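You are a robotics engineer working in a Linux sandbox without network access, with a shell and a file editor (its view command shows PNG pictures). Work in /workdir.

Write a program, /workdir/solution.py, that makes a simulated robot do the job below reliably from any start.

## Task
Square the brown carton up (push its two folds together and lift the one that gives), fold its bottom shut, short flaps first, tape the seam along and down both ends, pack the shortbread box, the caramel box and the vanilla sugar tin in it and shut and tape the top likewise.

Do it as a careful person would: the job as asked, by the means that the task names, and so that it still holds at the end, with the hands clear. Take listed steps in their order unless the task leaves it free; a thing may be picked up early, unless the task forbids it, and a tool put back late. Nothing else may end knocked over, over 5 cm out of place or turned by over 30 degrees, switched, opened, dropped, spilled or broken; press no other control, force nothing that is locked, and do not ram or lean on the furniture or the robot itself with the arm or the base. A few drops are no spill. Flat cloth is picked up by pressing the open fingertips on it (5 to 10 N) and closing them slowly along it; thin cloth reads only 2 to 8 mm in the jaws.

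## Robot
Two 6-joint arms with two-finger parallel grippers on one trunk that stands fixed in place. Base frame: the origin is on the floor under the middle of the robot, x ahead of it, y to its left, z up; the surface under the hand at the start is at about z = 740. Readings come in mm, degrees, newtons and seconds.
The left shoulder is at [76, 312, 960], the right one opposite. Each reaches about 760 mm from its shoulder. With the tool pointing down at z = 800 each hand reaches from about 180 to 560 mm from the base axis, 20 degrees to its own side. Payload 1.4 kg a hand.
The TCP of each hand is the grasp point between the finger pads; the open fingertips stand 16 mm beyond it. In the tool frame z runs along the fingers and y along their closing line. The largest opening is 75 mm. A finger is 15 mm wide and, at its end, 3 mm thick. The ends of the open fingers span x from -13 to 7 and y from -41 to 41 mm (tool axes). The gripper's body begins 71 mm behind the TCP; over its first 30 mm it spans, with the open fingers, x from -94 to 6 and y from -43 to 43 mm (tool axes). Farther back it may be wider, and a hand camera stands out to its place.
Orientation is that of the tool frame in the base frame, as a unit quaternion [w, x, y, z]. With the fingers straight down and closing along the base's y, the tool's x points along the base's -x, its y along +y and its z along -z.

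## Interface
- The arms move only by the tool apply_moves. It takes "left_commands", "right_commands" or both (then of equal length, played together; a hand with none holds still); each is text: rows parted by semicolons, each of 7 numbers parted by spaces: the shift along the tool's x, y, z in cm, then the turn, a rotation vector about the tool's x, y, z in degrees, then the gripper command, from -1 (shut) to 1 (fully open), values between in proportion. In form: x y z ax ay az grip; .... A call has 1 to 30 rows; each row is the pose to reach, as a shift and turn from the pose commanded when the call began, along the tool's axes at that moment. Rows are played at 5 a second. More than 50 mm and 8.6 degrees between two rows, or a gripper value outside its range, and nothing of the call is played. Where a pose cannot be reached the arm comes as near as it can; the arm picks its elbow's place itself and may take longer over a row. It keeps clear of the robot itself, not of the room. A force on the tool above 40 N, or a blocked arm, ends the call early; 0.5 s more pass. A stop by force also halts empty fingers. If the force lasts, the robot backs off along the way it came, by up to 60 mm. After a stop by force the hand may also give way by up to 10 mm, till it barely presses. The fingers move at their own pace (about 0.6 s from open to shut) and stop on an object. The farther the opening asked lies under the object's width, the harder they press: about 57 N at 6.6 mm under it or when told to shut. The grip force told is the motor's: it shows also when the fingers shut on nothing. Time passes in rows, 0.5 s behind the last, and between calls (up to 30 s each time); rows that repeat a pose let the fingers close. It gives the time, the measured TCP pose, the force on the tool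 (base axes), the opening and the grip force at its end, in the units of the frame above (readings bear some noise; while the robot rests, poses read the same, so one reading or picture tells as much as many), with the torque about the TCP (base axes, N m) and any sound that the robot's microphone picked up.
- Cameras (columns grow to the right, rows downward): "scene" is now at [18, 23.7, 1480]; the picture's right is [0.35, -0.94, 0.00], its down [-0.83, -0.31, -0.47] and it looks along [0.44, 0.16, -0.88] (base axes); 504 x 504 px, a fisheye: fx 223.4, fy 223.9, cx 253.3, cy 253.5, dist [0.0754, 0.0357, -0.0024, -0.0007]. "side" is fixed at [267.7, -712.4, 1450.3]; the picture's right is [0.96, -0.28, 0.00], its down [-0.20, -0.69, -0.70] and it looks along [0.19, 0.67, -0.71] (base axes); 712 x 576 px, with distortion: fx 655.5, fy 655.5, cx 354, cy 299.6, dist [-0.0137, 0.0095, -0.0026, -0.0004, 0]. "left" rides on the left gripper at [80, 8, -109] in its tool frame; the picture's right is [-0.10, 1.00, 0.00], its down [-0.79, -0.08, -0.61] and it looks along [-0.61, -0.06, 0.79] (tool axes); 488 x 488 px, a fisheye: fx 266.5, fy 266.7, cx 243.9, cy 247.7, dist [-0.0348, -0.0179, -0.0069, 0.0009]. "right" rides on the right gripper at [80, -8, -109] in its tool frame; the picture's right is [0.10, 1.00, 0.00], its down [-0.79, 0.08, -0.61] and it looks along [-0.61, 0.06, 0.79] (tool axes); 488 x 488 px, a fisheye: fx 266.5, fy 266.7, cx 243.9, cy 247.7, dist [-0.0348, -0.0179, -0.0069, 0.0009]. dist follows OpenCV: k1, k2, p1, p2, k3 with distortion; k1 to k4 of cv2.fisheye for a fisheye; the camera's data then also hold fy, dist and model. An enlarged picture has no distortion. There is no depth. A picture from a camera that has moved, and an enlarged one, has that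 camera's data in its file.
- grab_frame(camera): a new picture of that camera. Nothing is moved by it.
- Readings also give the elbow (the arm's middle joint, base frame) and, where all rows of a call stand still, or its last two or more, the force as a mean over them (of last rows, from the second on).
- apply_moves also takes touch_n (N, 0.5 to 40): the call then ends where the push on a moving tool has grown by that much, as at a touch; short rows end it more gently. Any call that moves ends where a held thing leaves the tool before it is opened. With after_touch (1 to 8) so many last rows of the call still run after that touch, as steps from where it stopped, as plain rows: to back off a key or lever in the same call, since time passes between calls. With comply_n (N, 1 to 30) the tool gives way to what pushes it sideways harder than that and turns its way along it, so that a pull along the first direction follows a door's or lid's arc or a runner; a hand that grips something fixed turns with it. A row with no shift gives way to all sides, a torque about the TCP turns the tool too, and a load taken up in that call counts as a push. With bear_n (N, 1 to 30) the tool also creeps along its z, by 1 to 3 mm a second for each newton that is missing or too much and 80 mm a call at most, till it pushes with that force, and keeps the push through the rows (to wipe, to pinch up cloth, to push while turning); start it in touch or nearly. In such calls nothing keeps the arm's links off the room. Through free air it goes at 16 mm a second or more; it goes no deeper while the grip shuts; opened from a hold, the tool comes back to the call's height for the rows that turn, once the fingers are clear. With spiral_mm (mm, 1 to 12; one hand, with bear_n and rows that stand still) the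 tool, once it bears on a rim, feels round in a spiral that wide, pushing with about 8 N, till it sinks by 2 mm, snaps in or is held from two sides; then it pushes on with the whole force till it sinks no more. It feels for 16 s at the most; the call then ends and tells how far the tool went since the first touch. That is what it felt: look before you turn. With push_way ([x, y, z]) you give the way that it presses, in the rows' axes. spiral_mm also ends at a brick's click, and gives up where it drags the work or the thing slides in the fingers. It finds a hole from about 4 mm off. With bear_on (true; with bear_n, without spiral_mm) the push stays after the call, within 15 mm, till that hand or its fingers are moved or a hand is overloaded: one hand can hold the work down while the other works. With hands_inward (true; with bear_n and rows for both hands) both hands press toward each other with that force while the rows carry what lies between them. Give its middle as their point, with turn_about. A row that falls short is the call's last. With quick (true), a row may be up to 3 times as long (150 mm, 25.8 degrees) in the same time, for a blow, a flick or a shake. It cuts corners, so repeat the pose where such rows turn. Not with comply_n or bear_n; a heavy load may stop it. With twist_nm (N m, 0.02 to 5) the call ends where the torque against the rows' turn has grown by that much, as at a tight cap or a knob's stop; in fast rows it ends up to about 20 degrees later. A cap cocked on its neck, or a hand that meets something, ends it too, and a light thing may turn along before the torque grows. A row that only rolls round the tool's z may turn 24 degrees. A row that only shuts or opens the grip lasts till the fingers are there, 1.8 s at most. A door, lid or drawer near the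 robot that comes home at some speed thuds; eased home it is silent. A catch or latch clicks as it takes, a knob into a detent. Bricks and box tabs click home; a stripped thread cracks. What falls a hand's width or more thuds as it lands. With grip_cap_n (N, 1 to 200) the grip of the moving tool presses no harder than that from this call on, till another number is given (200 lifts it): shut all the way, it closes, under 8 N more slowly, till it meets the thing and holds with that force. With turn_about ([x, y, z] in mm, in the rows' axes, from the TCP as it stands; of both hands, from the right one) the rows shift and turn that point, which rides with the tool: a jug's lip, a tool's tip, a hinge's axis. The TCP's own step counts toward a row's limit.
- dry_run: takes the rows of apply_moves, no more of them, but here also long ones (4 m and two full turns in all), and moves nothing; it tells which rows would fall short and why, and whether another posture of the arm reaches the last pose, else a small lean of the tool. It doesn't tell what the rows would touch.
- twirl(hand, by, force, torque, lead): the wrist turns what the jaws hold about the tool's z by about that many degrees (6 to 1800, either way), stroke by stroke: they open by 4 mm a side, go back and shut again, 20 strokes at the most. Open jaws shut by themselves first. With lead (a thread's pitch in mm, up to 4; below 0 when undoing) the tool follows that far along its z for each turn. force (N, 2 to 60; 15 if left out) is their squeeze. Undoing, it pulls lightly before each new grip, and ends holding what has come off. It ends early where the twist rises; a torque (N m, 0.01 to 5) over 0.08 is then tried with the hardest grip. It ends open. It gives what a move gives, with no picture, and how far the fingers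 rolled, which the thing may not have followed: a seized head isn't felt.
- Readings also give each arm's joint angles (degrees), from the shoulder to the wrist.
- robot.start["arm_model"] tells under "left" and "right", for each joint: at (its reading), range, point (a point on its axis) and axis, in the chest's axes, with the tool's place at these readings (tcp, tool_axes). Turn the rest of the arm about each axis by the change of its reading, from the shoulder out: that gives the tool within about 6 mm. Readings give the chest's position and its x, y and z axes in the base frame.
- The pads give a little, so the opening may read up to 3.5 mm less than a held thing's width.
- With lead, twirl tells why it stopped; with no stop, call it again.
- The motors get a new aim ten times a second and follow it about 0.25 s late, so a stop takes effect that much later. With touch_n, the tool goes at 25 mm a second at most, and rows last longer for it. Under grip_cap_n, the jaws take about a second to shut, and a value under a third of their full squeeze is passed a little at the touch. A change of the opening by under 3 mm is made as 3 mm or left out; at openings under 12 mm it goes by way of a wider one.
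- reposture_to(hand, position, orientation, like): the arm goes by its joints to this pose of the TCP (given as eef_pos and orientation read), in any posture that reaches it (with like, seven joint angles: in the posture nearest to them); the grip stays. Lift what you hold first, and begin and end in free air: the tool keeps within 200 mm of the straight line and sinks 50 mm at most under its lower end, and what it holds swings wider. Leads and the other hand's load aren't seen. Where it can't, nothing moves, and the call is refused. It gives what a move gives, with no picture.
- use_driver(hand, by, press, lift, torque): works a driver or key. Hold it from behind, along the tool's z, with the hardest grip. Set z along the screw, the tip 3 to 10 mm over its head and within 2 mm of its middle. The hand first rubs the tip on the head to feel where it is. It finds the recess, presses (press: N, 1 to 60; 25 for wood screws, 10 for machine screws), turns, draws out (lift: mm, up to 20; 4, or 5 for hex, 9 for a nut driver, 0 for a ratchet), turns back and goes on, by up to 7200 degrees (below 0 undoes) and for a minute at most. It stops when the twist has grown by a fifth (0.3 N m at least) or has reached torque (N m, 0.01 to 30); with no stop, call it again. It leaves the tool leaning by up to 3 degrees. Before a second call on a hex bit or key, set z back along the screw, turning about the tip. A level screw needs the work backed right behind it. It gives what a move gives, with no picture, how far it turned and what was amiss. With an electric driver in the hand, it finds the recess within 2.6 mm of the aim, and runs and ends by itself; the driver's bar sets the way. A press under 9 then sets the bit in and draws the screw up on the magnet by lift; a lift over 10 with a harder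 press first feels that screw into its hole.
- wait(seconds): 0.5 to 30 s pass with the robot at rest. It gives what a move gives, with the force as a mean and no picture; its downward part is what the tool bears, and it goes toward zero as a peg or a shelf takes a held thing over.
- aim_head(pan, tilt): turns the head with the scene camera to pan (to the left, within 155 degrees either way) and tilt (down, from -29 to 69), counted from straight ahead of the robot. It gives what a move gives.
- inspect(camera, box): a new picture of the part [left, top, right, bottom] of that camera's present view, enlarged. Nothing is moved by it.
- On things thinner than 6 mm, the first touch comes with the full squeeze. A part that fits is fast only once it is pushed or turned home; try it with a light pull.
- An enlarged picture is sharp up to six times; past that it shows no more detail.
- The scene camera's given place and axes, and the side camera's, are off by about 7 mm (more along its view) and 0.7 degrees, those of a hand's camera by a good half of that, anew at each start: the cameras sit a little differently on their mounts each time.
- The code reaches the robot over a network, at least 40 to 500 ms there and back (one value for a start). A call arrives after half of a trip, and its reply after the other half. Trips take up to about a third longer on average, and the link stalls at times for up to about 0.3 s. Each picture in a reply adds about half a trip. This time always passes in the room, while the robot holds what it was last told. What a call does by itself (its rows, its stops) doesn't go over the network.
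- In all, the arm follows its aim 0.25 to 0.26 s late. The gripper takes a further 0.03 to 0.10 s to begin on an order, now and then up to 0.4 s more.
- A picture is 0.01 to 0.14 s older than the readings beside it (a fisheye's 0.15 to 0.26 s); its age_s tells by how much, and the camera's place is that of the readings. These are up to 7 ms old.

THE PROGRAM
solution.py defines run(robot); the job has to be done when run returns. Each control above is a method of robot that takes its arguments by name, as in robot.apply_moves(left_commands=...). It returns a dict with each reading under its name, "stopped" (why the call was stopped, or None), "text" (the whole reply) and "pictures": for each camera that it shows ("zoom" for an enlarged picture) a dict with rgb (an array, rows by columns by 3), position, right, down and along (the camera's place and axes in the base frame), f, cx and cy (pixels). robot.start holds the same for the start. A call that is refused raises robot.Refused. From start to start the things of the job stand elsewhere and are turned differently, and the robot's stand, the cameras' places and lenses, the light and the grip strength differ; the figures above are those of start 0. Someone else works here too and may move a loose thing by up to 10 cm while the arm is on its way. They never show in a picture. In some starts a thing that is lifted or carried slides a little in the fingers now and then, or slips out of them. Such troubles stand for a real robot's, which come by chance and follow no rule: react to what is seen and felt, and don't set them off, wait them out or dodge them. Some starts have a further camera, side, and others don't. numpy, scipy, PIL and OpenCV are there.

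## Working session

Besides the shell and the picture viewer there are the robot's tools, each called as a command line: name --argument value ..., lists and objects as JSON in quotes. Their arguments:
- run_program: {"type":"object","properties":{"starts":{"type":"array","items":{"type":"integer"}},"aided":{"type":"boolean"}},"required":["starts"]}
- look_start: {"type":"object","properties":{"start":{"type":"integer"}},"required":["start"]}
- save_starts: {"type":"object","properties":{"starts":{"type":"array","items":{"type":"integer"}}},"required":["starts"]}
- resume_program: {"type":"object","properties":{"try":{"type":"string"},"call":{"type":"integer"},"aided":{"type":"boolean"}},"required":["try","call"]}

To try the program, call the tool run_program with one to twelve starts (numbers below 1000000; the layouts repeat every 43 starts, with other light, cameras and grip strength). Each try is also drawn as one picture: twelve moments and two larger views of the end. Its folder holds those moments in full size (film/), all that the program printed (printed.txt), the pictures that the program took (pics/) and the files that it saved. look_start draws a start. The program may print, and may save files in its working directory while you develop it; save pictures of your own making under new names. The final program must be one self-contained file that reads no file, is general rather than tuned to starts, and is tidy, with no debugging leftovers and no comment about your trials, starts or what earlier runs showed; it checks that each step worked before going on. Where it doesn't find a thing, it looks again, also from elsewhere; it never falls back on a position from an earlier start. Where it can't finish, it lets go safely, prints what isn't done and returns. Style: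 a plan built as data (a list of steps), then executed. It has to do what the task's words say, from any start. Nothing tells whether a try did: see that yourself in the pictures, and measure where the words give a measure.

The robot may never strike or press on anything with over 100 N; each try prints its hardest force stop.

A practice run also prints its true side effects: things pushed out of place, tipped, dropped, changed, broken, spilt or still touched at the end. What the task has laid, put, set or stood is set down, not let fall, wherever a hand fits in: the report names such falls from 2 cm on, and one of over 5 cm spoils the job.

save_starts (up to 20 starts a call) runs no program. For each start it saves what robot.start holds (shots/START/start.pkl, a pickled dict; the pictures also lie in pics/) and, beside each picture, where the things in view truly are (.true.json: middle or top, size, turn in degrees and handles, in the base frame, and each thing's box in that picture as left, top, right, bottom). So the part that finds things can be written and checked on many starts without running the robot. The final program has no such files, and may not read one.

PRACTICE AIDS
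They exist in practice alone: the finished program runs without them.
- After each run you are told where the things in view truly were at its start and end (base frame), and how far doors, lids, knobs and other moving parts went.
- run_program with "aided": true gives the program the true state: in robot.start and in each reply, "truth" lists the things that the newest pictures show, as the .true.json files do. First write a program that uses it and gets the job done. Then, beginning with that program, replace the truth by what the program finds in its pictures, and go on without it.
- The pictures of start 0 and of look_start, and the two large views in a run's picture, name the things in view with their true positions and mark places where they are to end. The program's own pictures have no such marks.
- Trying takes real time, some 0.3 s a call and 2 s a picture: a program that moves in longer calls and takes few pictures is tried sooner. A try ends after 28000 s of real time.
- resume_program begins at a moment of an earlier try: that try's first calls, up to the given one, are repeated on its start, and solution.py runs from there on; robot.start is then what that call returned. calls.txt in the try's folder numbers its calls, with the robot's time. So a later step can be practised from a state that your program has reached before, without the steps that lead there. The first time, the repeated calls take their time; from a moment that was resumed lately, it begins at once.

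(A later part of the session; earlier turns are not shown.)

```bash
cd /workdir/dev; cat bench.py; cat dbg.py
```

```text
# ---------------------------------------------------------------- the bench

SURVEY_POSTURES = ((-4, 16, 107, 75, 40, -28), (-12, 5, 135, 25, 36, 48), (17, -26, 146, -3, 41, 58),
                   (20, -17, 149, 7, 90, 78), (54, 22, 107, 48, 144, 19), (45, 38, 75, 65, 113, -9),
                   (54, 51, 49, 62, 95, 40), (56, -26, 98, 78, 99, 16), (31, -1, 123, 19, 129, -31),
                   (67, 11, 118, 48, 114, -94))

Form = namedtuple("Form", "pose size skew flaps", defaults=(None,))
Form.__doc__ = "How the carton is: lying, with its length, or standing, with its rim's height and its flaps' angles."


def with_flaps(form, angle, *sides):
    return form._replace(flaps=tuple(angle if side in sides else form.flaps[side] for side in range(4)))


def panels_of(form):
    return carton_panels(form.flaps, form.size, form.skew) if form.flaps else tube_panels(form.skew, form.size)


def flap_rim(corner, u, v, pitch=6.0):
    return np.vstack([line(corner, corner + v, pitch), line(corner + u, corner + u + v, pitch),
                      line(corner + v, corner + u + v, pitch)])


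def looks_of(form):
    """The carton's edges that show in a picture, and how well they have to match it."""
    panels = panels_of(form)
    if not form.flaps:
        return (FLAT_CARTON, 0.35) if form.skew < 10 else (Shape(panels), 0.38)
    lines = [flap_rim(*flap) for flap in panels[4:]]
    for (corner, u, v), angle in zip(panels, form.flaps):
        lines += [line(corner, corner + v), line(corner + v, corner + u + v)] + [line(corner, corner + u)] * (angle > 25)
    return Shape(panels, np.vstack(lines)), 0.26


class Bench:
    """What is known of the table and the things on it, and the looks that keep it up to date."""

    def __init__(self, rig):
        self.rig, self.boxes = rig, rig.boxes
        self.edge, self.edges, self.gun = None, None, None
        self.forms, self.fallen = [], set()

    @property
    def form(self):
        return self.forms[0]

    @property
    def carton(self):
        return self.form.pose

    def aside(self, *hands, wide=False):
        """Takes hands out of the head's view."""
        for hand in hands:
            s = SIGN[hand]
            self.rig.travel(hand, Pose((200, 560 * s, 1000), turn(Z, 60 * s) @ DOWN) if wide
                            else Pose((290, 390 * s, 1000), DOWN))

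    def calibrate(self):
        """Finds, from pictures of the table by all cameras, how the arms and cameras differ from their readings."""
        rig = self.rig
        rig.adopt(rig.bias, Pose())
        self.boxes.update(low=(Pose((450, 0, 780)), vec(300, 700, 40)), high=(Pose((720, 0, 890)), vec(220, 700, 150)))
        rig.set_jaws(75, *HANDS)
        self.aside(*HANDS, wide=True)
        rig.call("aim_head", pan=0, tilt=58)
        rig.look()
        views = [rig.look(vec(450, y, TABLE), radius) for y, radius in ((-120, 340), (270, 350), (-480, 385))]
        shots = []
        for hand in HANDS:
            for q in SURVEY_POSTURES:
                rig.travel(hand, rig.bias[hand].true(tool_at(hand, q)))
                view = rig.snapshot(hand)
                shots.append((hand, rig.read(hand), view))
            self.aside(hand, wide=True)
        rig.adopt(*calibrate(views, shots))

    def survey(self):
        """Finds the table's edge, the leaflet, the goods and the gun with their boards, and the flat carton."""
        self.aside(*HANDS, wide=True)
        view = self.rig.look()
        self.edge = table_edge(view)
        score, foot, lean = find_leaflet(Edges(view))
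        if score < 0.5:
            raise Trouble("the leaflet was not found")
        sheet = vec(22, LEAFLET_WIDTH / 2, LEAFLET_HEIGHT / 2)
        self.boxes["leaflet"] = (foot * Pose(R=turn(Y, lean))).along(20, 0, sheet[2]), sheet
        middle = [self.find_goods(name) for name in GOODS][1]
        for name, size, load in (("goods board", GOODS_BOARD, middle), ("gun board", GUN_BOARD, self.find_gun(view))):
            guess = flat_pose(*load.p[:2], TABLE + size[2] / 2, load.yaw)
            self.boxes[name] = self.find(name, [(Shape(block(size / 2)[-1:]), 0.4, guess)], 30, 12)[0], size / 2
        self.expect(Form(flat_pose(415, -75, TABLE, -5), TALL + FLAP, 2))
        self.find_carton(140, 35)
        for name in ("low", "high"):
            self.boxes.pop(name, None)

    def find(self, name, candidates, shift, swing, hand=None):
        """The pose and the number of the best of some shapes, each given with the match it needs and a guess.

        The first look is the head's, or that of a hand over the thing. The next ones go farther afield.
        """
        points = np.vstack([guess.at(shape.wire[:, :3]) for shape, _, guess in candidates])
        middle = (points.min(0) + points.max(0)) / 2
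        size = np.linalg.norm(points - middle, axis=1).max()
        for attempt in range(3):
            if attempt:
                self.aside(*HANDS, wide=True)
                shift, swing = max(shift, 125), max(swing, 35)
            if hand and not attempt:
                view = self.rig.glance(hand)
            else:
                view = self.rig.look(middle, size + 0.6 * shift) if attempt < 2 else self.look_over(middle)
            self.edges = Edges(view)
            fits = [fit(self.edges, shape, guess, shift, swing, 5 + shift / 45) for shape, _, guess in candidates]
            spare = [score - needed for (score, _), (_, needed, _) in zip(fits, candidates)]
            if max(spare) > 0:
                return fits[np.argmax(spare)][1], np.argmax(spare)
        raise Trouble("the %s was not found" % name)

    def look_over(self, point):
        """A picture of a place by the camera of the nearer hand."""
        hand = "left" if point[1] > 0 else "right"
        out = unit((point - arm_base(hand)) * (1, 1, 0))
        reach = np.clip((point - arm_base(hand)) @ out - 160, 230, 380)
        self.rig.travel(hand, Pose(arm_base(hand) + reach * out + 40 * Z, aim(-Z, -out)))
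        view = self.rig.glance(hand)
        self.aside(hand, wide=True)
        return view

    def level_at(self, point, board):
        """The height at which a thing rests: on its board, across the board's edge or on the table."""
        if board not in self.boxes:
            return BOARD_TOP
        frame, half = self.boxes[board]
        return np.interp(np.max(np.abs(frame.local(point)[:2]) - half[:2]), (-10, 30), (BOARD_TOP, TABLE))

    def find_goods(self, name):
        """Finds one of the goods by its colour and edges; one that has fallen may lie on any face."""
        (size, colour), upright = GOODS[name], Pose(R=turn(Y, 90))
        ways = [(size / 2, Pose()), (size[[0, 2, 1]] / 2, Pose()), (size / 2, upright)][:3 if name in self.fallen else 1]
        for attempt in range(3):
            if attempt:
                self.aside(*HANDS, wide=True)
            last = self.boxes[name][0].p if name in self.boxes else vec(500, 200, TABLE)
            view = self.rig.look() if attempt < 2 else self.look_over(last)
            guess = spot(view, colour, BOARD_TOP + 0.7 * size[2])
            edges = Edges(self.rig.look(guess, 90) if attempt < 2 else view)
            fits = []
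            for half, way in ways:
                extent = np.abs(way.R @ half)
                start = flat_pose(*guess[:2], self.level_at(guess, "goods board") + extent[2], 0)
                score, pose = fit(edges, Shape(block(extent)), start, extent[2] - 6, 90, 5)
                fits.append((score * (top_share(edges.view, pose, extent, colour) > 0.2), pose * way, half))
            score, pose, half = max(fits, key=lambda found: found[0])
            print('  goods',name[:5],[round(f[0],2) for f in fits],fm([*pose.p,pose.yaw]),fm([*TRUTH[name]['centre'],TRUTH[name]['yaw']]) if name in TRUTH else '')
            if score > 0.28:
                self.boxes[name] = pose, half
                return pose
        raise Trouble("the %s was not found" % name)

    def refind_goods(self, name, hand):
        """A closer look at one of the goods from a hand over it; the head looks for it if it is gone."""
        pose, half = self.boxes[name]
        level = flat_pose(*pose.p, Pose(R=aim(Z, cross(pose.R[:, 1], Z))).yaw)
        way, view = level.inv() * pose, self.rig.glance(hand)
        extent = np.abs(way.R @ half)
        score, level = fit(Edges(view), Shape(block(extent)), level, 16, 10, 4)
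        print('   refind %.2f top %.2f'%(score,top_share(view, level, extent, GOODS[name][1])), fm([*level.p[:2],level.yaw]), fm([*TRUTH[name]['centre'],TRUTH[name]['yaw']]) if name in TRUTH else '')
        if score < 0.3 or top_share(view, level, extent, GOODS[name][1]) < 0.2:
            raise Trouble("the %s is not where it was" % name)
        self.boxes[name] = level * way, half
        return level * way

    def in_carton(self, name):
        """Whether the right hand, from over the open carton, sees one of the goods in it."""
        inside = self.carton.at(level_grid((-90, 90), (-65, 65), 55 - SHORT, 3))
        s = share(self.rig.glance("right"), inside, GOODS[name][1]); print('   inside %.2f'%s)
        return s > 0.04

    def note_gun(self, pose):
        self.gun, self.boxes["gun"] = pose, (pose, vec(155, 62, 29))
        return pose

    def find_gun(self, view=None, hand=None):
        """The gun, by its colour in a whole picture, or else near where it was."""
        guess, shift, swing = self.gun, 20, 15
        if view:
            x, y, _ = spot(view, RED, 795)
            guess = flat_pose(x, y, self.level_at(vec(x, y, 0), "gun board") + GUN_LEVEL, 0)
            shift, swing = 120, 180 if "gun" in self.fallen else 40
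        return self.note_gun(self.find("tape gun", [(GUN, 0.45, guess)], shift, swing, hand)[0])

    def expect(self, *forms):
        """Notes the forms that the carton may have by now, the likeliest first."""
        corners = np.array([corner + a * u + b * v for corner, u, v in panels_of(forms[0]) for a in (0, 1) for b in (0, 1)])
        low, high = corners.min(0), corners.max(0)
        self.forms, self.boxes["carton"] = forms, (forms[0].pose.along(*(low + high) / 2), (high - low) / 2)

    def find_carton(self, shift=20, swing=10):
        """Finds the carton, and which of the expected forms it has."""
        pose, best = self.find("carton", [(*looks_of(form), form.pose) for form in self.forms], shift, swing)
        self.expect(self.forms[best]._replace(pose=pose))
        return pose

    def measure_flap(self, side, angles):
        """Finds, in the last picture of the carton, which of some angles a flap has come to rest at."""
        def score(angle):
            panels = panels_of(with_flaps(self.form, angle, side))
            wire = flap_rim(*panels[4 + side], 4)
            wire = wire[unhidden(wire[:, :3], self.carton.local(self.edges.view.pose.p), panels)]
            return self.edges.at(self.carton.at(wire[:, :3]), wire[:, 3:] @ self.carton.R.T, 1.5) if len(wire) else 0.0

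        self.expect(with_flaps(self.form, max(angles, key=score), side))
        return self.form.flaps[side]

    def end_is_taped(self):
        """Whether, in the last picture of the carton, the middle of its left end is more orange than the card beside it."""
        def orange(y):
            points = self.carton.at([[(HALF[0] + 2, y + dy, z) for dy in (-6, 0, 6)] for z in (-28, -34, -40)])
            red, _, blue = np.median(self.edges.view.sample(points), axis=(0, 1)) + 10
            return math.log(red / blue)

        print('   orange',[round(orange(y),2) for y in (-52,0,52)])
        return orange(0) > min(orange(-52), orange(52)) + 0.25


# ======================= dev only
np.set_printoptions(precision=1, suppress=True, linewidth=200)
TRUTH = {}; CALLS=[0]; FRAME=[Pose()]
def fm(v,n=0): return '('+' '.join('%.*f'%(n,x) for x in v)+')'
_call=Rig.call
def _counted(self,name,**a):
    r=_call(self,name,**a); CALLS[0]+=1
    for t in r.get('truth') or []: TRUTH[t['name'].replace('brown carton ', '').replace('brown ','')] = t
    if r.get('stopped') and 'touch_n' not in a: print('   !stop',CALLS[0],str(r['stopped'])[:70]); show(self,'',st=True)
    for l in r['text'].split('\n'):
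        if any(w in l for w in ('out of reach','leant','slid','slip','left the')) or l.startswith('heard') and set(l[6:].replace(',',' ').split())-{'rip'}: print('   !',CALLS[0],l[:130])
    return r
Rig.call=_counted
def show(rig, tag='', hands=HANDS, st=False):
    s = '%-7s' % (tag,); F=FRAME[0]
    for h in hands:
        p = rig.pose(h)
        s += ' %s%s F%s' % (h[0].upper(), fm(F.local(p.at(0,0,16))), fm(rig.force(h)@F.R))
        if 0.3<rig.opening(h)<74: s+=' o%.1f'%rig.opening(h)
    print(s, end='' if st else '\n')
    if st: state('',keys=st)
def state(tag='', keys=True):
    T=TRUTH; s = ' <%s> ' % tag
    if 'carton' in T: s += 'c%s y%.0f t%s ' % (fm(FRAME[0].local(T['carton']['centre'])), T['carton']['yaw'], T['carton']['tilt'])
    for k in sorted(T, key=lambda k: k.split()[::-1]):
        if 'now' in T[k]:
            n=''.join(w[0] for w in k.split()[:2])
            if (keys is True and (abs(T[k]['now'])>2 and n not in('bw','rw') or n=='lw')) or (keys is not True and n in keys): s += '%s=%.0f ' % (n, T[k]['now'])
    print(s)
def ctruth():
    """middle of the walls; x toward the left wall, y toward the back wall"""
    g=lambda n:vec(*TRUTH[n]['centre'])
    l,r=g('left wall'),g('right wall'); c=(l+r)/2; x=unit(l-r); y=g('back wall')-g('carton'); y=unit(y-x*(x@y))
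    return Pose(c,np.column_stack([x,y,np.cross(x,y)]))
def gtruth():
    g=TRUTH['red tape gun']; c=vec(*g['centre']); h=vec(*g['handles'][0])-c
    return flat_pose(*c, math.degrees(math.atan2(-h[1],-h[0]))-10.4)
SIDE=[None]
def side(rig,point,size):
    if SIDE[0] is None:
        try: SIDE[0]=View(rig.call('grab_frame',camera='side')['pictures']['side'])
        except Exception: SIDE[0]=False
    v=SIDE[0]
    if not v: return
    uv=v.project(np.array(point,float)); r=size/2*v.f[0]/np.linalg.norm(point-v.pose.p)
    rig.call('inspect',camera='side',box=[int(a) for a in (max(0,uv[0]-r*1.23),max(0,uv[1]-r),min(712,uv[0]+r*1.23),min(576,uv[1]+r))])
def ck(job,name):
    import pickle,base64,io,zlib
    rig=job.rig; job.bench.edges=None if name[0]!='!' else job.bench.edges; keep=rig.robot,rig.now; rig.robot=rig.now=None
    if rig.head is not None: rig.head.rgb=None
    G=globals()
    class P(pickle.Pickler):
        def persistent_id(self,o): return o.__name__ if isinstance(o,type) and G.get(o.__name__) is o and o.__module__==__name__ else None
    b=io.BytesIO(); P(b).dump((CALLS[0],FRAME[0],job)); rig.robot,rig.now=keep
    open('ck_%s.txt'%name,'w').write("{'calls':%d,'data':%r}"%(CALLS[0],base64.b64encode(zlib.compress(b.getvalue())).decode()))
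def boot(robot):
    import pickle,base64,io,zlib
    if 'RESUME' not in globals(): return Job(robot)
    G=globals()
    class U(pickle.Unpickler):
        def persistent_load(self,n): return G[n]
    CALLS[0],FRAME[0],old=U(io.BytesIO(zlib.decompress(base64.b64decode(RESUME['data'])))).load()
    job=Job(robot)
    for new,o in ((job.rig,old.rig),(job.bench,old.bench),(job,old)):
        new.__dict__.update({k:v for k,v in o.__dict__.items() if k not in('rig','bench','robot','now')})
    return job
def struth(H):
    c=ctruth(); x=c.R[:,0]*(1 if c.R[1,0]>0 else -1)
    return flat_pose(*c.p[:2],740+H,math.degrees(math.atan2(x[1],x[0])))
_find=Bench.find; _fit=fit; SC=[]; QUIET=[False]
def fit(*a,**k):
    r=_fit(*a,**k); SC.append(r[0]); return r
def _f(self,name,cands,shift,swing,hand=None):
    SC.clear(); P,k=_find(self,name,cands,shift,swing,hand); T=None; n=len(cands); extra=''
    try:
        if name=='carton':
            f=self.forms[k]; extra='sk%.0f %s'%(f.skew,'' if f.flaps else 'lying')
            if f.flaps: T=struth(f.size)
            else: c=TRUTH['carton']; T=flat_pose(*c['centre'][:2],740,wrap(c['yaw']+90,180))
        elif name=='tape gun': T=gtruth()
    except KeyError: pass
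    if not QUIET[0] or len(SC)>n: print('  see %s %s sc %.2f%s %s'%(name[:9],fm([*P.p[:2],P.yaw]),max(SC[-n:]),' (retry %.2f)'%max(SC[:n]) if len(SC)>n else '',extra), '' if T is None else 'err '+fm([*(P.p-T.p)[:2],wrap(P.yaw-T.yaw,180)],1))
    return P,k
Bench.find=_f
def spy(cls,name):
    f=getattr(cls,name); depth=spy.depth
    def g(self,*a,**k):
        depth[0]+=1
        try: r=f(self,*a,**k)
        finally: depth[0]-=1
        if depth[0]==0 and not QUIET[0]: print('  plan',name,str(('%.0f'%r[0],r[1]) if isinstance(r,tuple) else r).replace(' | z 0.00 0.00 1.00',''))
        return r
    setattr(cls,name,g)
spy.depth=[0]
for n in('folding','taping','sealing_place','overturning','clamping','raising','rolling','parking','packing_place','relaying'): spy(Planner,n)
def tip_angle():
    c=ctruth(); return c
def cstate(tag=''):
    c=ctruth(); x=c.R[:,0]; f=cross(x,Z); print('   <%s> mid%s head %.0f roll %.0f ang %.0f lw %.0f'%(tag,fm(c.p),math.degrees(math.atan2(x[1],x[0])),math.degrees(math.asin(x[2])),math.degrees(math.atan2(c.R[:,1]@f,c.R[2,1])),TRUTH['left wall']['now']))

def gun_err(job):
    """true gun in the frame of the believed gun: centre shift, dip and yaw of the handle"""
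    g=TRUTH['red tape gun']; P=job.rig.pose('right')*job.held['right'][1].inv()
    c=P.local(g['centre']); h=unit(P.local(g['handles'][0])-c); h0=unit((-93,-17,0))
    R=Rotation.align_vectors([h],[h0])[0].as_matrix()
    return 'dc%s rot%s droller%s'%(fm(c),fm(rotvec(R)),fm(Pose(c,R).at(GUN_ROLLER)-GUN_ROLLER))
def roller(job):
    G=job.rig.pose('right')*job.held['right'][1].inv(); C=job.bench.carton; d=-G.R[:,0]@C.R
    return 'roller%s slant %.0f F%s'%(fm(C.local(G.at(GUN_ROLLER))),math.degrees(math.atan2(d[2],d[0])),fm(job.rig.force('right')@C.R))

def drive(robot,first=0,last=99):
    import time,traceback
    job=boot(robot)
    for number,(what,step,*arguments) in list(enumerate(PLAN))[first:last]:
        for job.attempt in range(ATTEMPTS):
            print('== %d %s [%d] call %d t %.0f cpu %.0f'%(number,what,job.attempt,CALLS[0],job.rig.now['clock'],time.process_time()))
            try:
                step(job,*arguments); break
            except (Trouble,robot.Refused) as trouble:
                print('TROUBLE',trouble,'@',[f.name for f in traceback.extract_tb(trouble.__traceback__)][1:]); state()
                try: job.recover()
                except (Trouble,robot.Refused) as t2: print('TROUBLE in recover',t2)
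        else:
            print('GAVE UP'); return job
        e=job.bench.edges; ck(job,str(number+1)); job.bench.edges=e
    print('FINISHED'); return job
```

```bash
cd /workdir/dev; cat plan.py
```

```text
# ---------------------------------------------------------------- choosing how and where

AMPLE, ENOUGH = 15.0, 3.0
ARMS_APART = 35.0


def poses_of(keys):
    return [key if isinstance(key, Pose) else key.pose for key in keys]


def arm_in(hand, poses, opening, padding=0.0):
    """The balls that cover an arm in some poses, with a padding around its links."""
    balls = hand_balls(opening)
    centres, radii = arm_balls(hand, [joints_for(hand, pose) for pose in poses], balls)
    return centres, radii + padding * (np.arange(len(radii)) >= len(balls))


class Planner:
    """Picks, among the ways to do a thing, one that the arms reach with room to spare."""

    def __init__(self, bench):
        self.bench = bench

    def ease(self, hand, keys, opening=0.0, carried=(), beside=None, panels=(), ignore=("carton",)):
        """The least of the joints' margins (degrees) and of the room around the arm, weighted alike.

        The arm is to keep clear of the other hand's key beside it, and all but the fingers' ends of the panels.
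        """
        least = AMPLE
        for pose in poses_of(keys):
            least = min(least, margin(hand, pose))
            if least < 0:
                return -50.0
        least = min(least, *(margin(hand, aim_of(hand, key)) + 4 for key in keys))
        postures = [joints_for(hand, pose) for pose in poses_of(keys)]
        arm = arm_balls(hand, postures, np.vstack([hand_balls(opening)[6:], *carried]))
        boxes = [box for name, box in self.bench.boxes.items() if name not in ignore]
        room = [clearance(arm, boxes).min()]
        if beside is not None:
            aims = arm_in(hand, [aim_of(hand, key) for key in keys], opening)
            room += [clearance(arm, (), arm_in(other(hand), [beside.pose], PIN_OPENING, ARMS_APART + 10)).min(),
                     clearance(aims, (), arm_in(other(hand), [aim_of(other(hand), beside)], 25, ARMS_APART)).min()]
        room += [2 * (panel_distance(arm[0], *panel) - arm[1]).min() for panel in panels]
        return min(least, min(room) / 1.5 + 3)

    def both(self, strokes):
        return min(self.ease(hand, keys) for hand, keys in strokes.items())

    @staticmethod
    def best(options, judge, wanted=AMPLE):
        """The ease of the first option that is as easy as wanted, or else of the easiest, and that option."""
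        best = -99.0, None
        for option in options:
            best = max(best, (judge(*option), option), key=lambda pair: pair[0])
            if best[0] >= wanted:
                break
        return best

    def footing(self, frame, half, ignore=("carton",), overhang=10):
        """How far a rectangle on the table stays from the table's edge and from the things on it."""
        rim = frame.at(outline(-vec(*half, 0), 2 * half[0] * X, 2 * half[1] * Y, 15)[:, :3]) * (1, 1, 0) + (TABLE + 5) * Z
        return min(rim[:, 0].min() - self.bench.edge + overhang,
                   *(box_distance(rim, *box).min() for name, box in self.bench.boxes.items() if name not in ignore))

    def folding(self, carton, side, wanted=AMPLE):
        """The hand with which to fold a flap, and its roll, tilt and slope."""
        options = product(HANDS, range(-90, 91, 15), range(-45, 46, 15), (22, 17))
        options = sorted(options, key=lambda how: abs(how[1]) / 3 + abs(how[2]) + abs(how[3] - 22))
        panels = placed([flap_panel(k, 0 if k % 2 else 85) for k in range(4) if k % 2 != side % 2], carton)
        return self.best(options, lambda hand, *how: self.ease(
            hand, fold_stroke(carton, side, -3, *how)[::3], panels=panels), wanted)

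    def taping(self, carton, wanted=AMPLE, leans=(15, 25, 5, 35)):
        """The ease of the whole run with the gun, the lean of the grip on it, and how the left hand holds and pins."""
        def running(grip, places, beside=None):
            return self.ease("right", tape_stroke(carton, grip, places), 22, gun_balls(grip), beside, ignore=both)

        def helping(grip, places, stroke):
            ease = self.ease("left", stroke[:1] + stroke[-1:], PIN_OPENING, ignore=both)
            return ease if ease < 0 else min(ease, running(grip, places, stroke[-1]))

        def judge(lean):
            grip, first, last = gun_grip(lean), up_the_end(5)[::2] + ON_TO_THE_TOP[::2], down_the_end(7) + cutting(57)[1:]
            least = running(grip, first + ALONG_THE_SEAM + last + OFF_THE_END)
            if least < 0:
                return least
            held, hold = self.best(product((60, 70, 50), (0, -20, 20)),
                                   lambda *how: helping(grip, first[::4], hold_stroke(carton, *how)), wanted)
            pinned, pin = self.best(product((0, 180), (60, 72), (-55, -40, -70)),
                                    lambda *how: helping(grip, last, pin_stroke(carton, *how)), wanted)
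            hows[lean] = lean, hold, pin
            return min(least, held, pinned)

        both, hows = ("carton", "gun"), {}
        ease, (lean,) = self.best(zip(leans), judge, wanted)
        return ease, hows.get(lean)

    def handling(self, poses, grip):
        """How easily the gun is taken by a grip, or laid down, at some poses."""
        return self.ease("right", [key for pose in poses for key in reaching(pose * grip)], 55, ignore=["gun"])

    def gun_moving(self, gun, goal):
        """The grip by which the gun is best moved from one pose to another."""
        grips = [(gun_grip(lean, working),) for working in (False, True) for lean in (15, 0, 30, -15)]
        return self.best(grips, lambda grip: self.handling((gun, goal), grip), 10)

    def parking(self, gun, grip):
        """A pose for the gun, near the one it has, in which the hand reaches a grip."""
        def judge(place):
            room = min(self.footing(place.along(x, y, 0), half, ("gun", "gun board"), 150)
                       for x, y, half in ((-70, -18, (80, 25)), (75, 0, (85, 65))))
            ease = min(self.handling([place], grip), room / 2)
            return min(ease, self.gun_moving(gun, place)[0]) if ease > 0 else ease

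        places = [gun.turned(Z, yaw, gun.at(GUN_HUB)).moved(vec(x, y, 0))
                  for yaw in range(-60, 121, 10) for x in (0, -30, 30, -60) for y in (0, -20, 20)]
        return self.best(zip(sorted(places, key=lambda place: np.dot(gun.gap(place), (0.2, 1)))), judge, 10)

    def sealing(self, carton, wanted):
        least = self.taping(carton, wanted)[0]
        for side in range(4):
            least = min(least, self.folding(carton, side, wanted)[0]) if least > ENOUGH else least
        return least

    def sealing_place(self, height):
        """A free place where all flaps can be folded and taped."""
        usual = flat_pose(450, -150, TABLE + height, 130)
        places = [usual.moved(vec(x, y, 0)).turned(Z, yaw) for x in range(-105, 40, 15) for y in range(-120, 41, 20)
                  for yaw in (-15, -12, -8, -4, 0, 2)]
        places = [(place, self.footing(place, vec(*HALF) + 2))
                  for place in sorted(places, key=lambda place: np.dot(usual.gap(place), (1, 3)))]
        ease, (place, _) = self.best([(place, room) for place, room in places if room > 10][:80],
                                     lambda place, room: min(self.sealing(place, 10), room / 2), 10)
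        if ease < 0:
            raise Trouble("there is no place to seal the carton at")
        return place

    def elbow_room(self, flat, along):
        """The room around the flat carton, and for a finger beside each of its folds."""
        left, right = (self.footing(flat.along(along, y, 0), (25, 2)) for y in (112, -265))
        return min(left - 8, right - 6, self.footing(flat.along(0, -75, 0), (126, 186), overhang=35) + 3)

    def squeezing(self, flat):
        """How easily the flat carton is squeezed where it lies, and where and with what tilt the fingers do it."""
        return self.best(product((0, -25, 25), (15, 25, 5, 35)), lambda along, tilt: min(
            self.elbow_room(flat, along), self.both(squeeze_strokes(flat, along, tilt))), 12)

    def flat_place(self, flat):
        """Where to slide the flat carton, so that it can be squeezed and later be raised by its near end."""
        def room(place):
            return min((place.at(0, -60, 0)[0] - 365) / 5, self.elbow_room(place, 0), 9)

        def judge(place):
            return min(room(place), self.squeezing(place)[0])

        places = [flat.moved(vec(x, y, 0)).turned(Z, yaw, flat.at(x, y - 75, 0))
                  for x in range(-60, 101, 20) for y in range(-48, 49, 6) for yaw in (0, -8, 8)]
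        places.sort(key=lambda place: np.dot(flat.gap(place), (1, 4)) - 30 * room(place))
        ease, (place,) = self.best(zip(places[:40]), judge, room(places[0]) - 1)
        return flat if judge(flat) > ease - 3 else place

    def overturning(self, tube, skew):
        """How far to slide the leaning carton while tipping it over, and where and with what tilt the fingers do it."""
        def judge(shift, *how):
            strokes, away, over = overturn_strokes(tube, skew, shift, *how)
            room = self.footing(tube.along(0, 22 - shift, 0), (126, HALF[0] + 22))
            return min(room + 10, self.both(strokes), self.ease("left", [away]), self.ease("right", over))

        shifts = sorted((100, 65, 35, 0), key=lambda shift: abs(tube.p[1] - shift + 160))
        return self.best(product(shifts, (0, -25, 25), (15, 25, 5, 35)), judge, 8)

    @staticmethod
    def flap_grips(side, bend):
        """The grips on a flap with which the hand stays clear of the carton, before and after it shuts."""
        def room(grip, flap, opening):
            balls = hand_balls(opening)
            centres = flap_grip(Pose(), side, *grip, bend, flap).at(balls[:, :3])
            return min((panel_distance(centres, *panel) - balls[:, 3])[14 * (k == 4 + side and not opening):].min()
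                       for k, panel in enumerate(carton_panels([-flap * (k == side) for k in range(4)], TALL)))

        grips = [(facing, roll, -share * roll) for roll in sorted(range(-70, 71, 10), key=abs)
                 for facing in (1, -1) for share in (0.4, 1.0)]
        return [grip for grip in grips if min(room(grip, 0, PINCH_OPENING), room(grip, bend, 0)) > 2]

    def raising(self, lying, height, goal):
        """The place, a goal or one near it, at which to stand the carton up, and the hand and its grip on the upper flap."""
        def keys(place, grip, bend, sag=0):
            return pinch_stroke(raising(lying, place, height, bend, sag), 3, grip)

        def judge(place, hand, grip, bend, sag):
            return min(self.ease(hand, keys(place, grip, bend, sag)[4:], 30), starts[hand, grip, bend]) - sag / 12

        starts = {(hand, grip, bend): self.ease(hand, keys(goal, grip, bend)[:4], PINCH_OPENING) - bend / 15 - abs(grip[2]) / 40
                  for bend in (15, 28, 40, 50) for grip in self.flap_grips(3, bend) for hand in HANDS}
        hows = sorted(starts, key=starts.get, reverse=True)
        hows = [how for how in hows if starts[how] > min(4, starts[hows[0]] - 2)]
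        places = [flat_pose(x, y, TABLE + height, heading) for x in range(290, 460, 25) for y in range(-280, 30, 35)
                  for heading in (80, 95, 110)]
        places = [place for place in sorted(places, key=lambda place: np.dot(goal.gap(place), (1, 2)))
                  if self.footing(place, vec(*HALF) + 2) > 14]
        return self.best([(goal, *how, sag) for sag in (0, 12) for how in hows]
                         + [(place, *how, sag) for sag in (0, 12) for place in places[:30] for how in hows[:12]], judge, 4)

    def clamping(self, path, wanted=10):
        """The ease of clamping the carton along a path, and how each hand is turned for it."""
        def judge(hand, *how):
            keys = clamp_stroke(hand, path, *how)
            ease = self.ease(hand, keys[-1:2:-2] + keys[:2])
            for (pose, _), key in ((path[0], keys[3]), (path[-1], keys[-3])) if ease > 0 else ():
                room = box_distance(key.pose.at(balls[:, :3]), pose * path[0][0].inv() * box, half) - balls[:, 3]
                ease = min(ease, room.min() + 6)
            return ease

        (box, half), balls, turned, least, hows = self.bench.boxes["carton"], hand_balls(0)[6:], path[-1][1], AMPLE, {}
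        options = list(product((0, 30, 60, -30, 90, -60, 120, -90), (45, 35, 60), range(0, 106, 15)))
        options.sort(key=lambda how: abs(how[2] - turned / 2 - 20) / 2 + abs(how[0]) / 3 + abs(how[1] - 45))
        for hand in HANDS[::-1]:
            ease, hows[hand] = self.best(options, lambda *how: judge(hand, *how), wanted)
            least = min(least, ease)
            if least < 0:
                break
        return least, hows

    def rolling(self, start, goal):
        """The path along which to roll the carton over to a free place, from which it can be stood up at a goal."""
        def judge(place, follow):
            ease = self.clamping(rolling(start, place, follow), 7)[0]
            return min(ease, self.raising(place, SHORT, goal)[0] + 3) if ease > ENOUGH else ease - 20

        usual = flat_pose(420, -170, TABLE, 12)
        places = [usual.moved(vec(x, y, 0)).turned(Z, yaw) for x in range(-75, 60, 25) for y in range(-90, 150, 30)
                  for yaw in (-24, -12, 0, 12)]
        places = [place for place in sorted(places, key=lambda place: np.dot(usual.gap(place), (1, 3)))
                  if self.footing(place, (TALL / 2, HALF[0] + 2)) > 8]
        return self.best(product(places[:25], (65, 90)), judge, 7)

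    def taking(self, hand, name, place, *how):
        """How easily a hand takes one of the goods from a place, or leaves it there."""
        pose = place * goods_grip(2 * self.bench.boxes[name][1], PACKING[name][0], *how)
        return self.ease(hand, [pose, reaching(pose)[0], pose.moved(30 * Z)], 75, ignore=[name])

    def picking(self, hand, name, place):
        """How a hand best takes one of the goods from a place; the right one has to hold it squarely."""
        hows = [(1,), (-1,)] if hand == "right" else sorted(
            product((1, -1), range(-60, 61, 15), range(-21, 22, 7), (0, -10, 10, -18, 18)),
            key=lambda how: np.dot(np.abs(how[1:]), (1, 2.5, 2.5)))
        return self.best(hows, lambda *how: self.taking(hand, name, place, *how), 6)

    def free_spots(self, name):
        """Places on the bare table between the arms for one of the goods, with room for the fingers."""
        half = self.bench.boxes[name][1]
        places = [flat_pose(x, y, TABLE + half[2], yaw) for x in range(250, 480, 15) for y in range(-120, 141, 15)
                  for yaw in range(0, 180, 20)]
        places.sort(key=lambda place: math.hypot(place.p[0] - 340, place.p[1]))
        return (place for place in places if self.footing(place, half[:2] + (0, 10), [name], 5) > 10)

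    def relaying(self, name, pitch):
        """A place at which the left hand can leave one of the goods for the right one, and which way it faces there."""
        def judge(place, facing):
            ease = self.taking("left", name, place, facing, pitch)
            return min(ease, self.picking("right", name, place)[0]) if ease > 0 else ease

        return self.best(((place, facing) for place in islice(self.free_spots(name), 100) for facing in (1, -1)), judge, 7)

    def packing(self, carton, name):
        """The ease of lowering one of the goods into the carton, and the stroke that does it."""
        size, lane = 2 * self.bench.boxes[name][1], PACKING[name][1]
        strokes = [lane_stroke(carton, size, lane, facing, lean) if lane else top_stroke(carton, size, 40, lean)
                   for lean in (0, 6, 12) for facing in (1, -1)]
        ease, (stroke,) = self.best(zip(strokes), lambda keys: self.ease("right", keys, size[1], ignore=("carton", name)), 7)
        return ease, stroke

    def filling(self, carton, names):
        """How easily some goods are brought into the carton, were it to stand at a place."""
        boxes, kept = self.bench.boxes, self.bench.boxes["carton"]
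        boxes["carton"] = carton.along(0, 0, FLAP - TALL / 2), vec(HALF[0] + 2, HALF[1] + 6, TALL / 2)
        least = min(self.packing(carton, name)[0] for name in names)
        if least > 0:
            least = min(least, self.relaying(names[0], 0)[0])
        boxes["carton"] = kept
        return least

    def packing_place(self, names):
        """A free place for filling the carton, as near as can be to where it will be sealed."""
        sealing = self.sealing_place(SHORT)
        places = [sealing.moved(vec(x, y, 0)).turned(Z, yaw) for x in range(-75, 30, 25) for y in range(-150, 31, 30)
                  for yaw in (0, -15, -30)]
        places = [place for place in sorted(places, key=lambda place: np.dot(sealing.gap(place), (1, 2)))
                  if self.footing(place, vec(*HALF) + 2) > 10]
        return self.best(zip(places), lambda place: self.filling(place, names), 7)[1][0]
```

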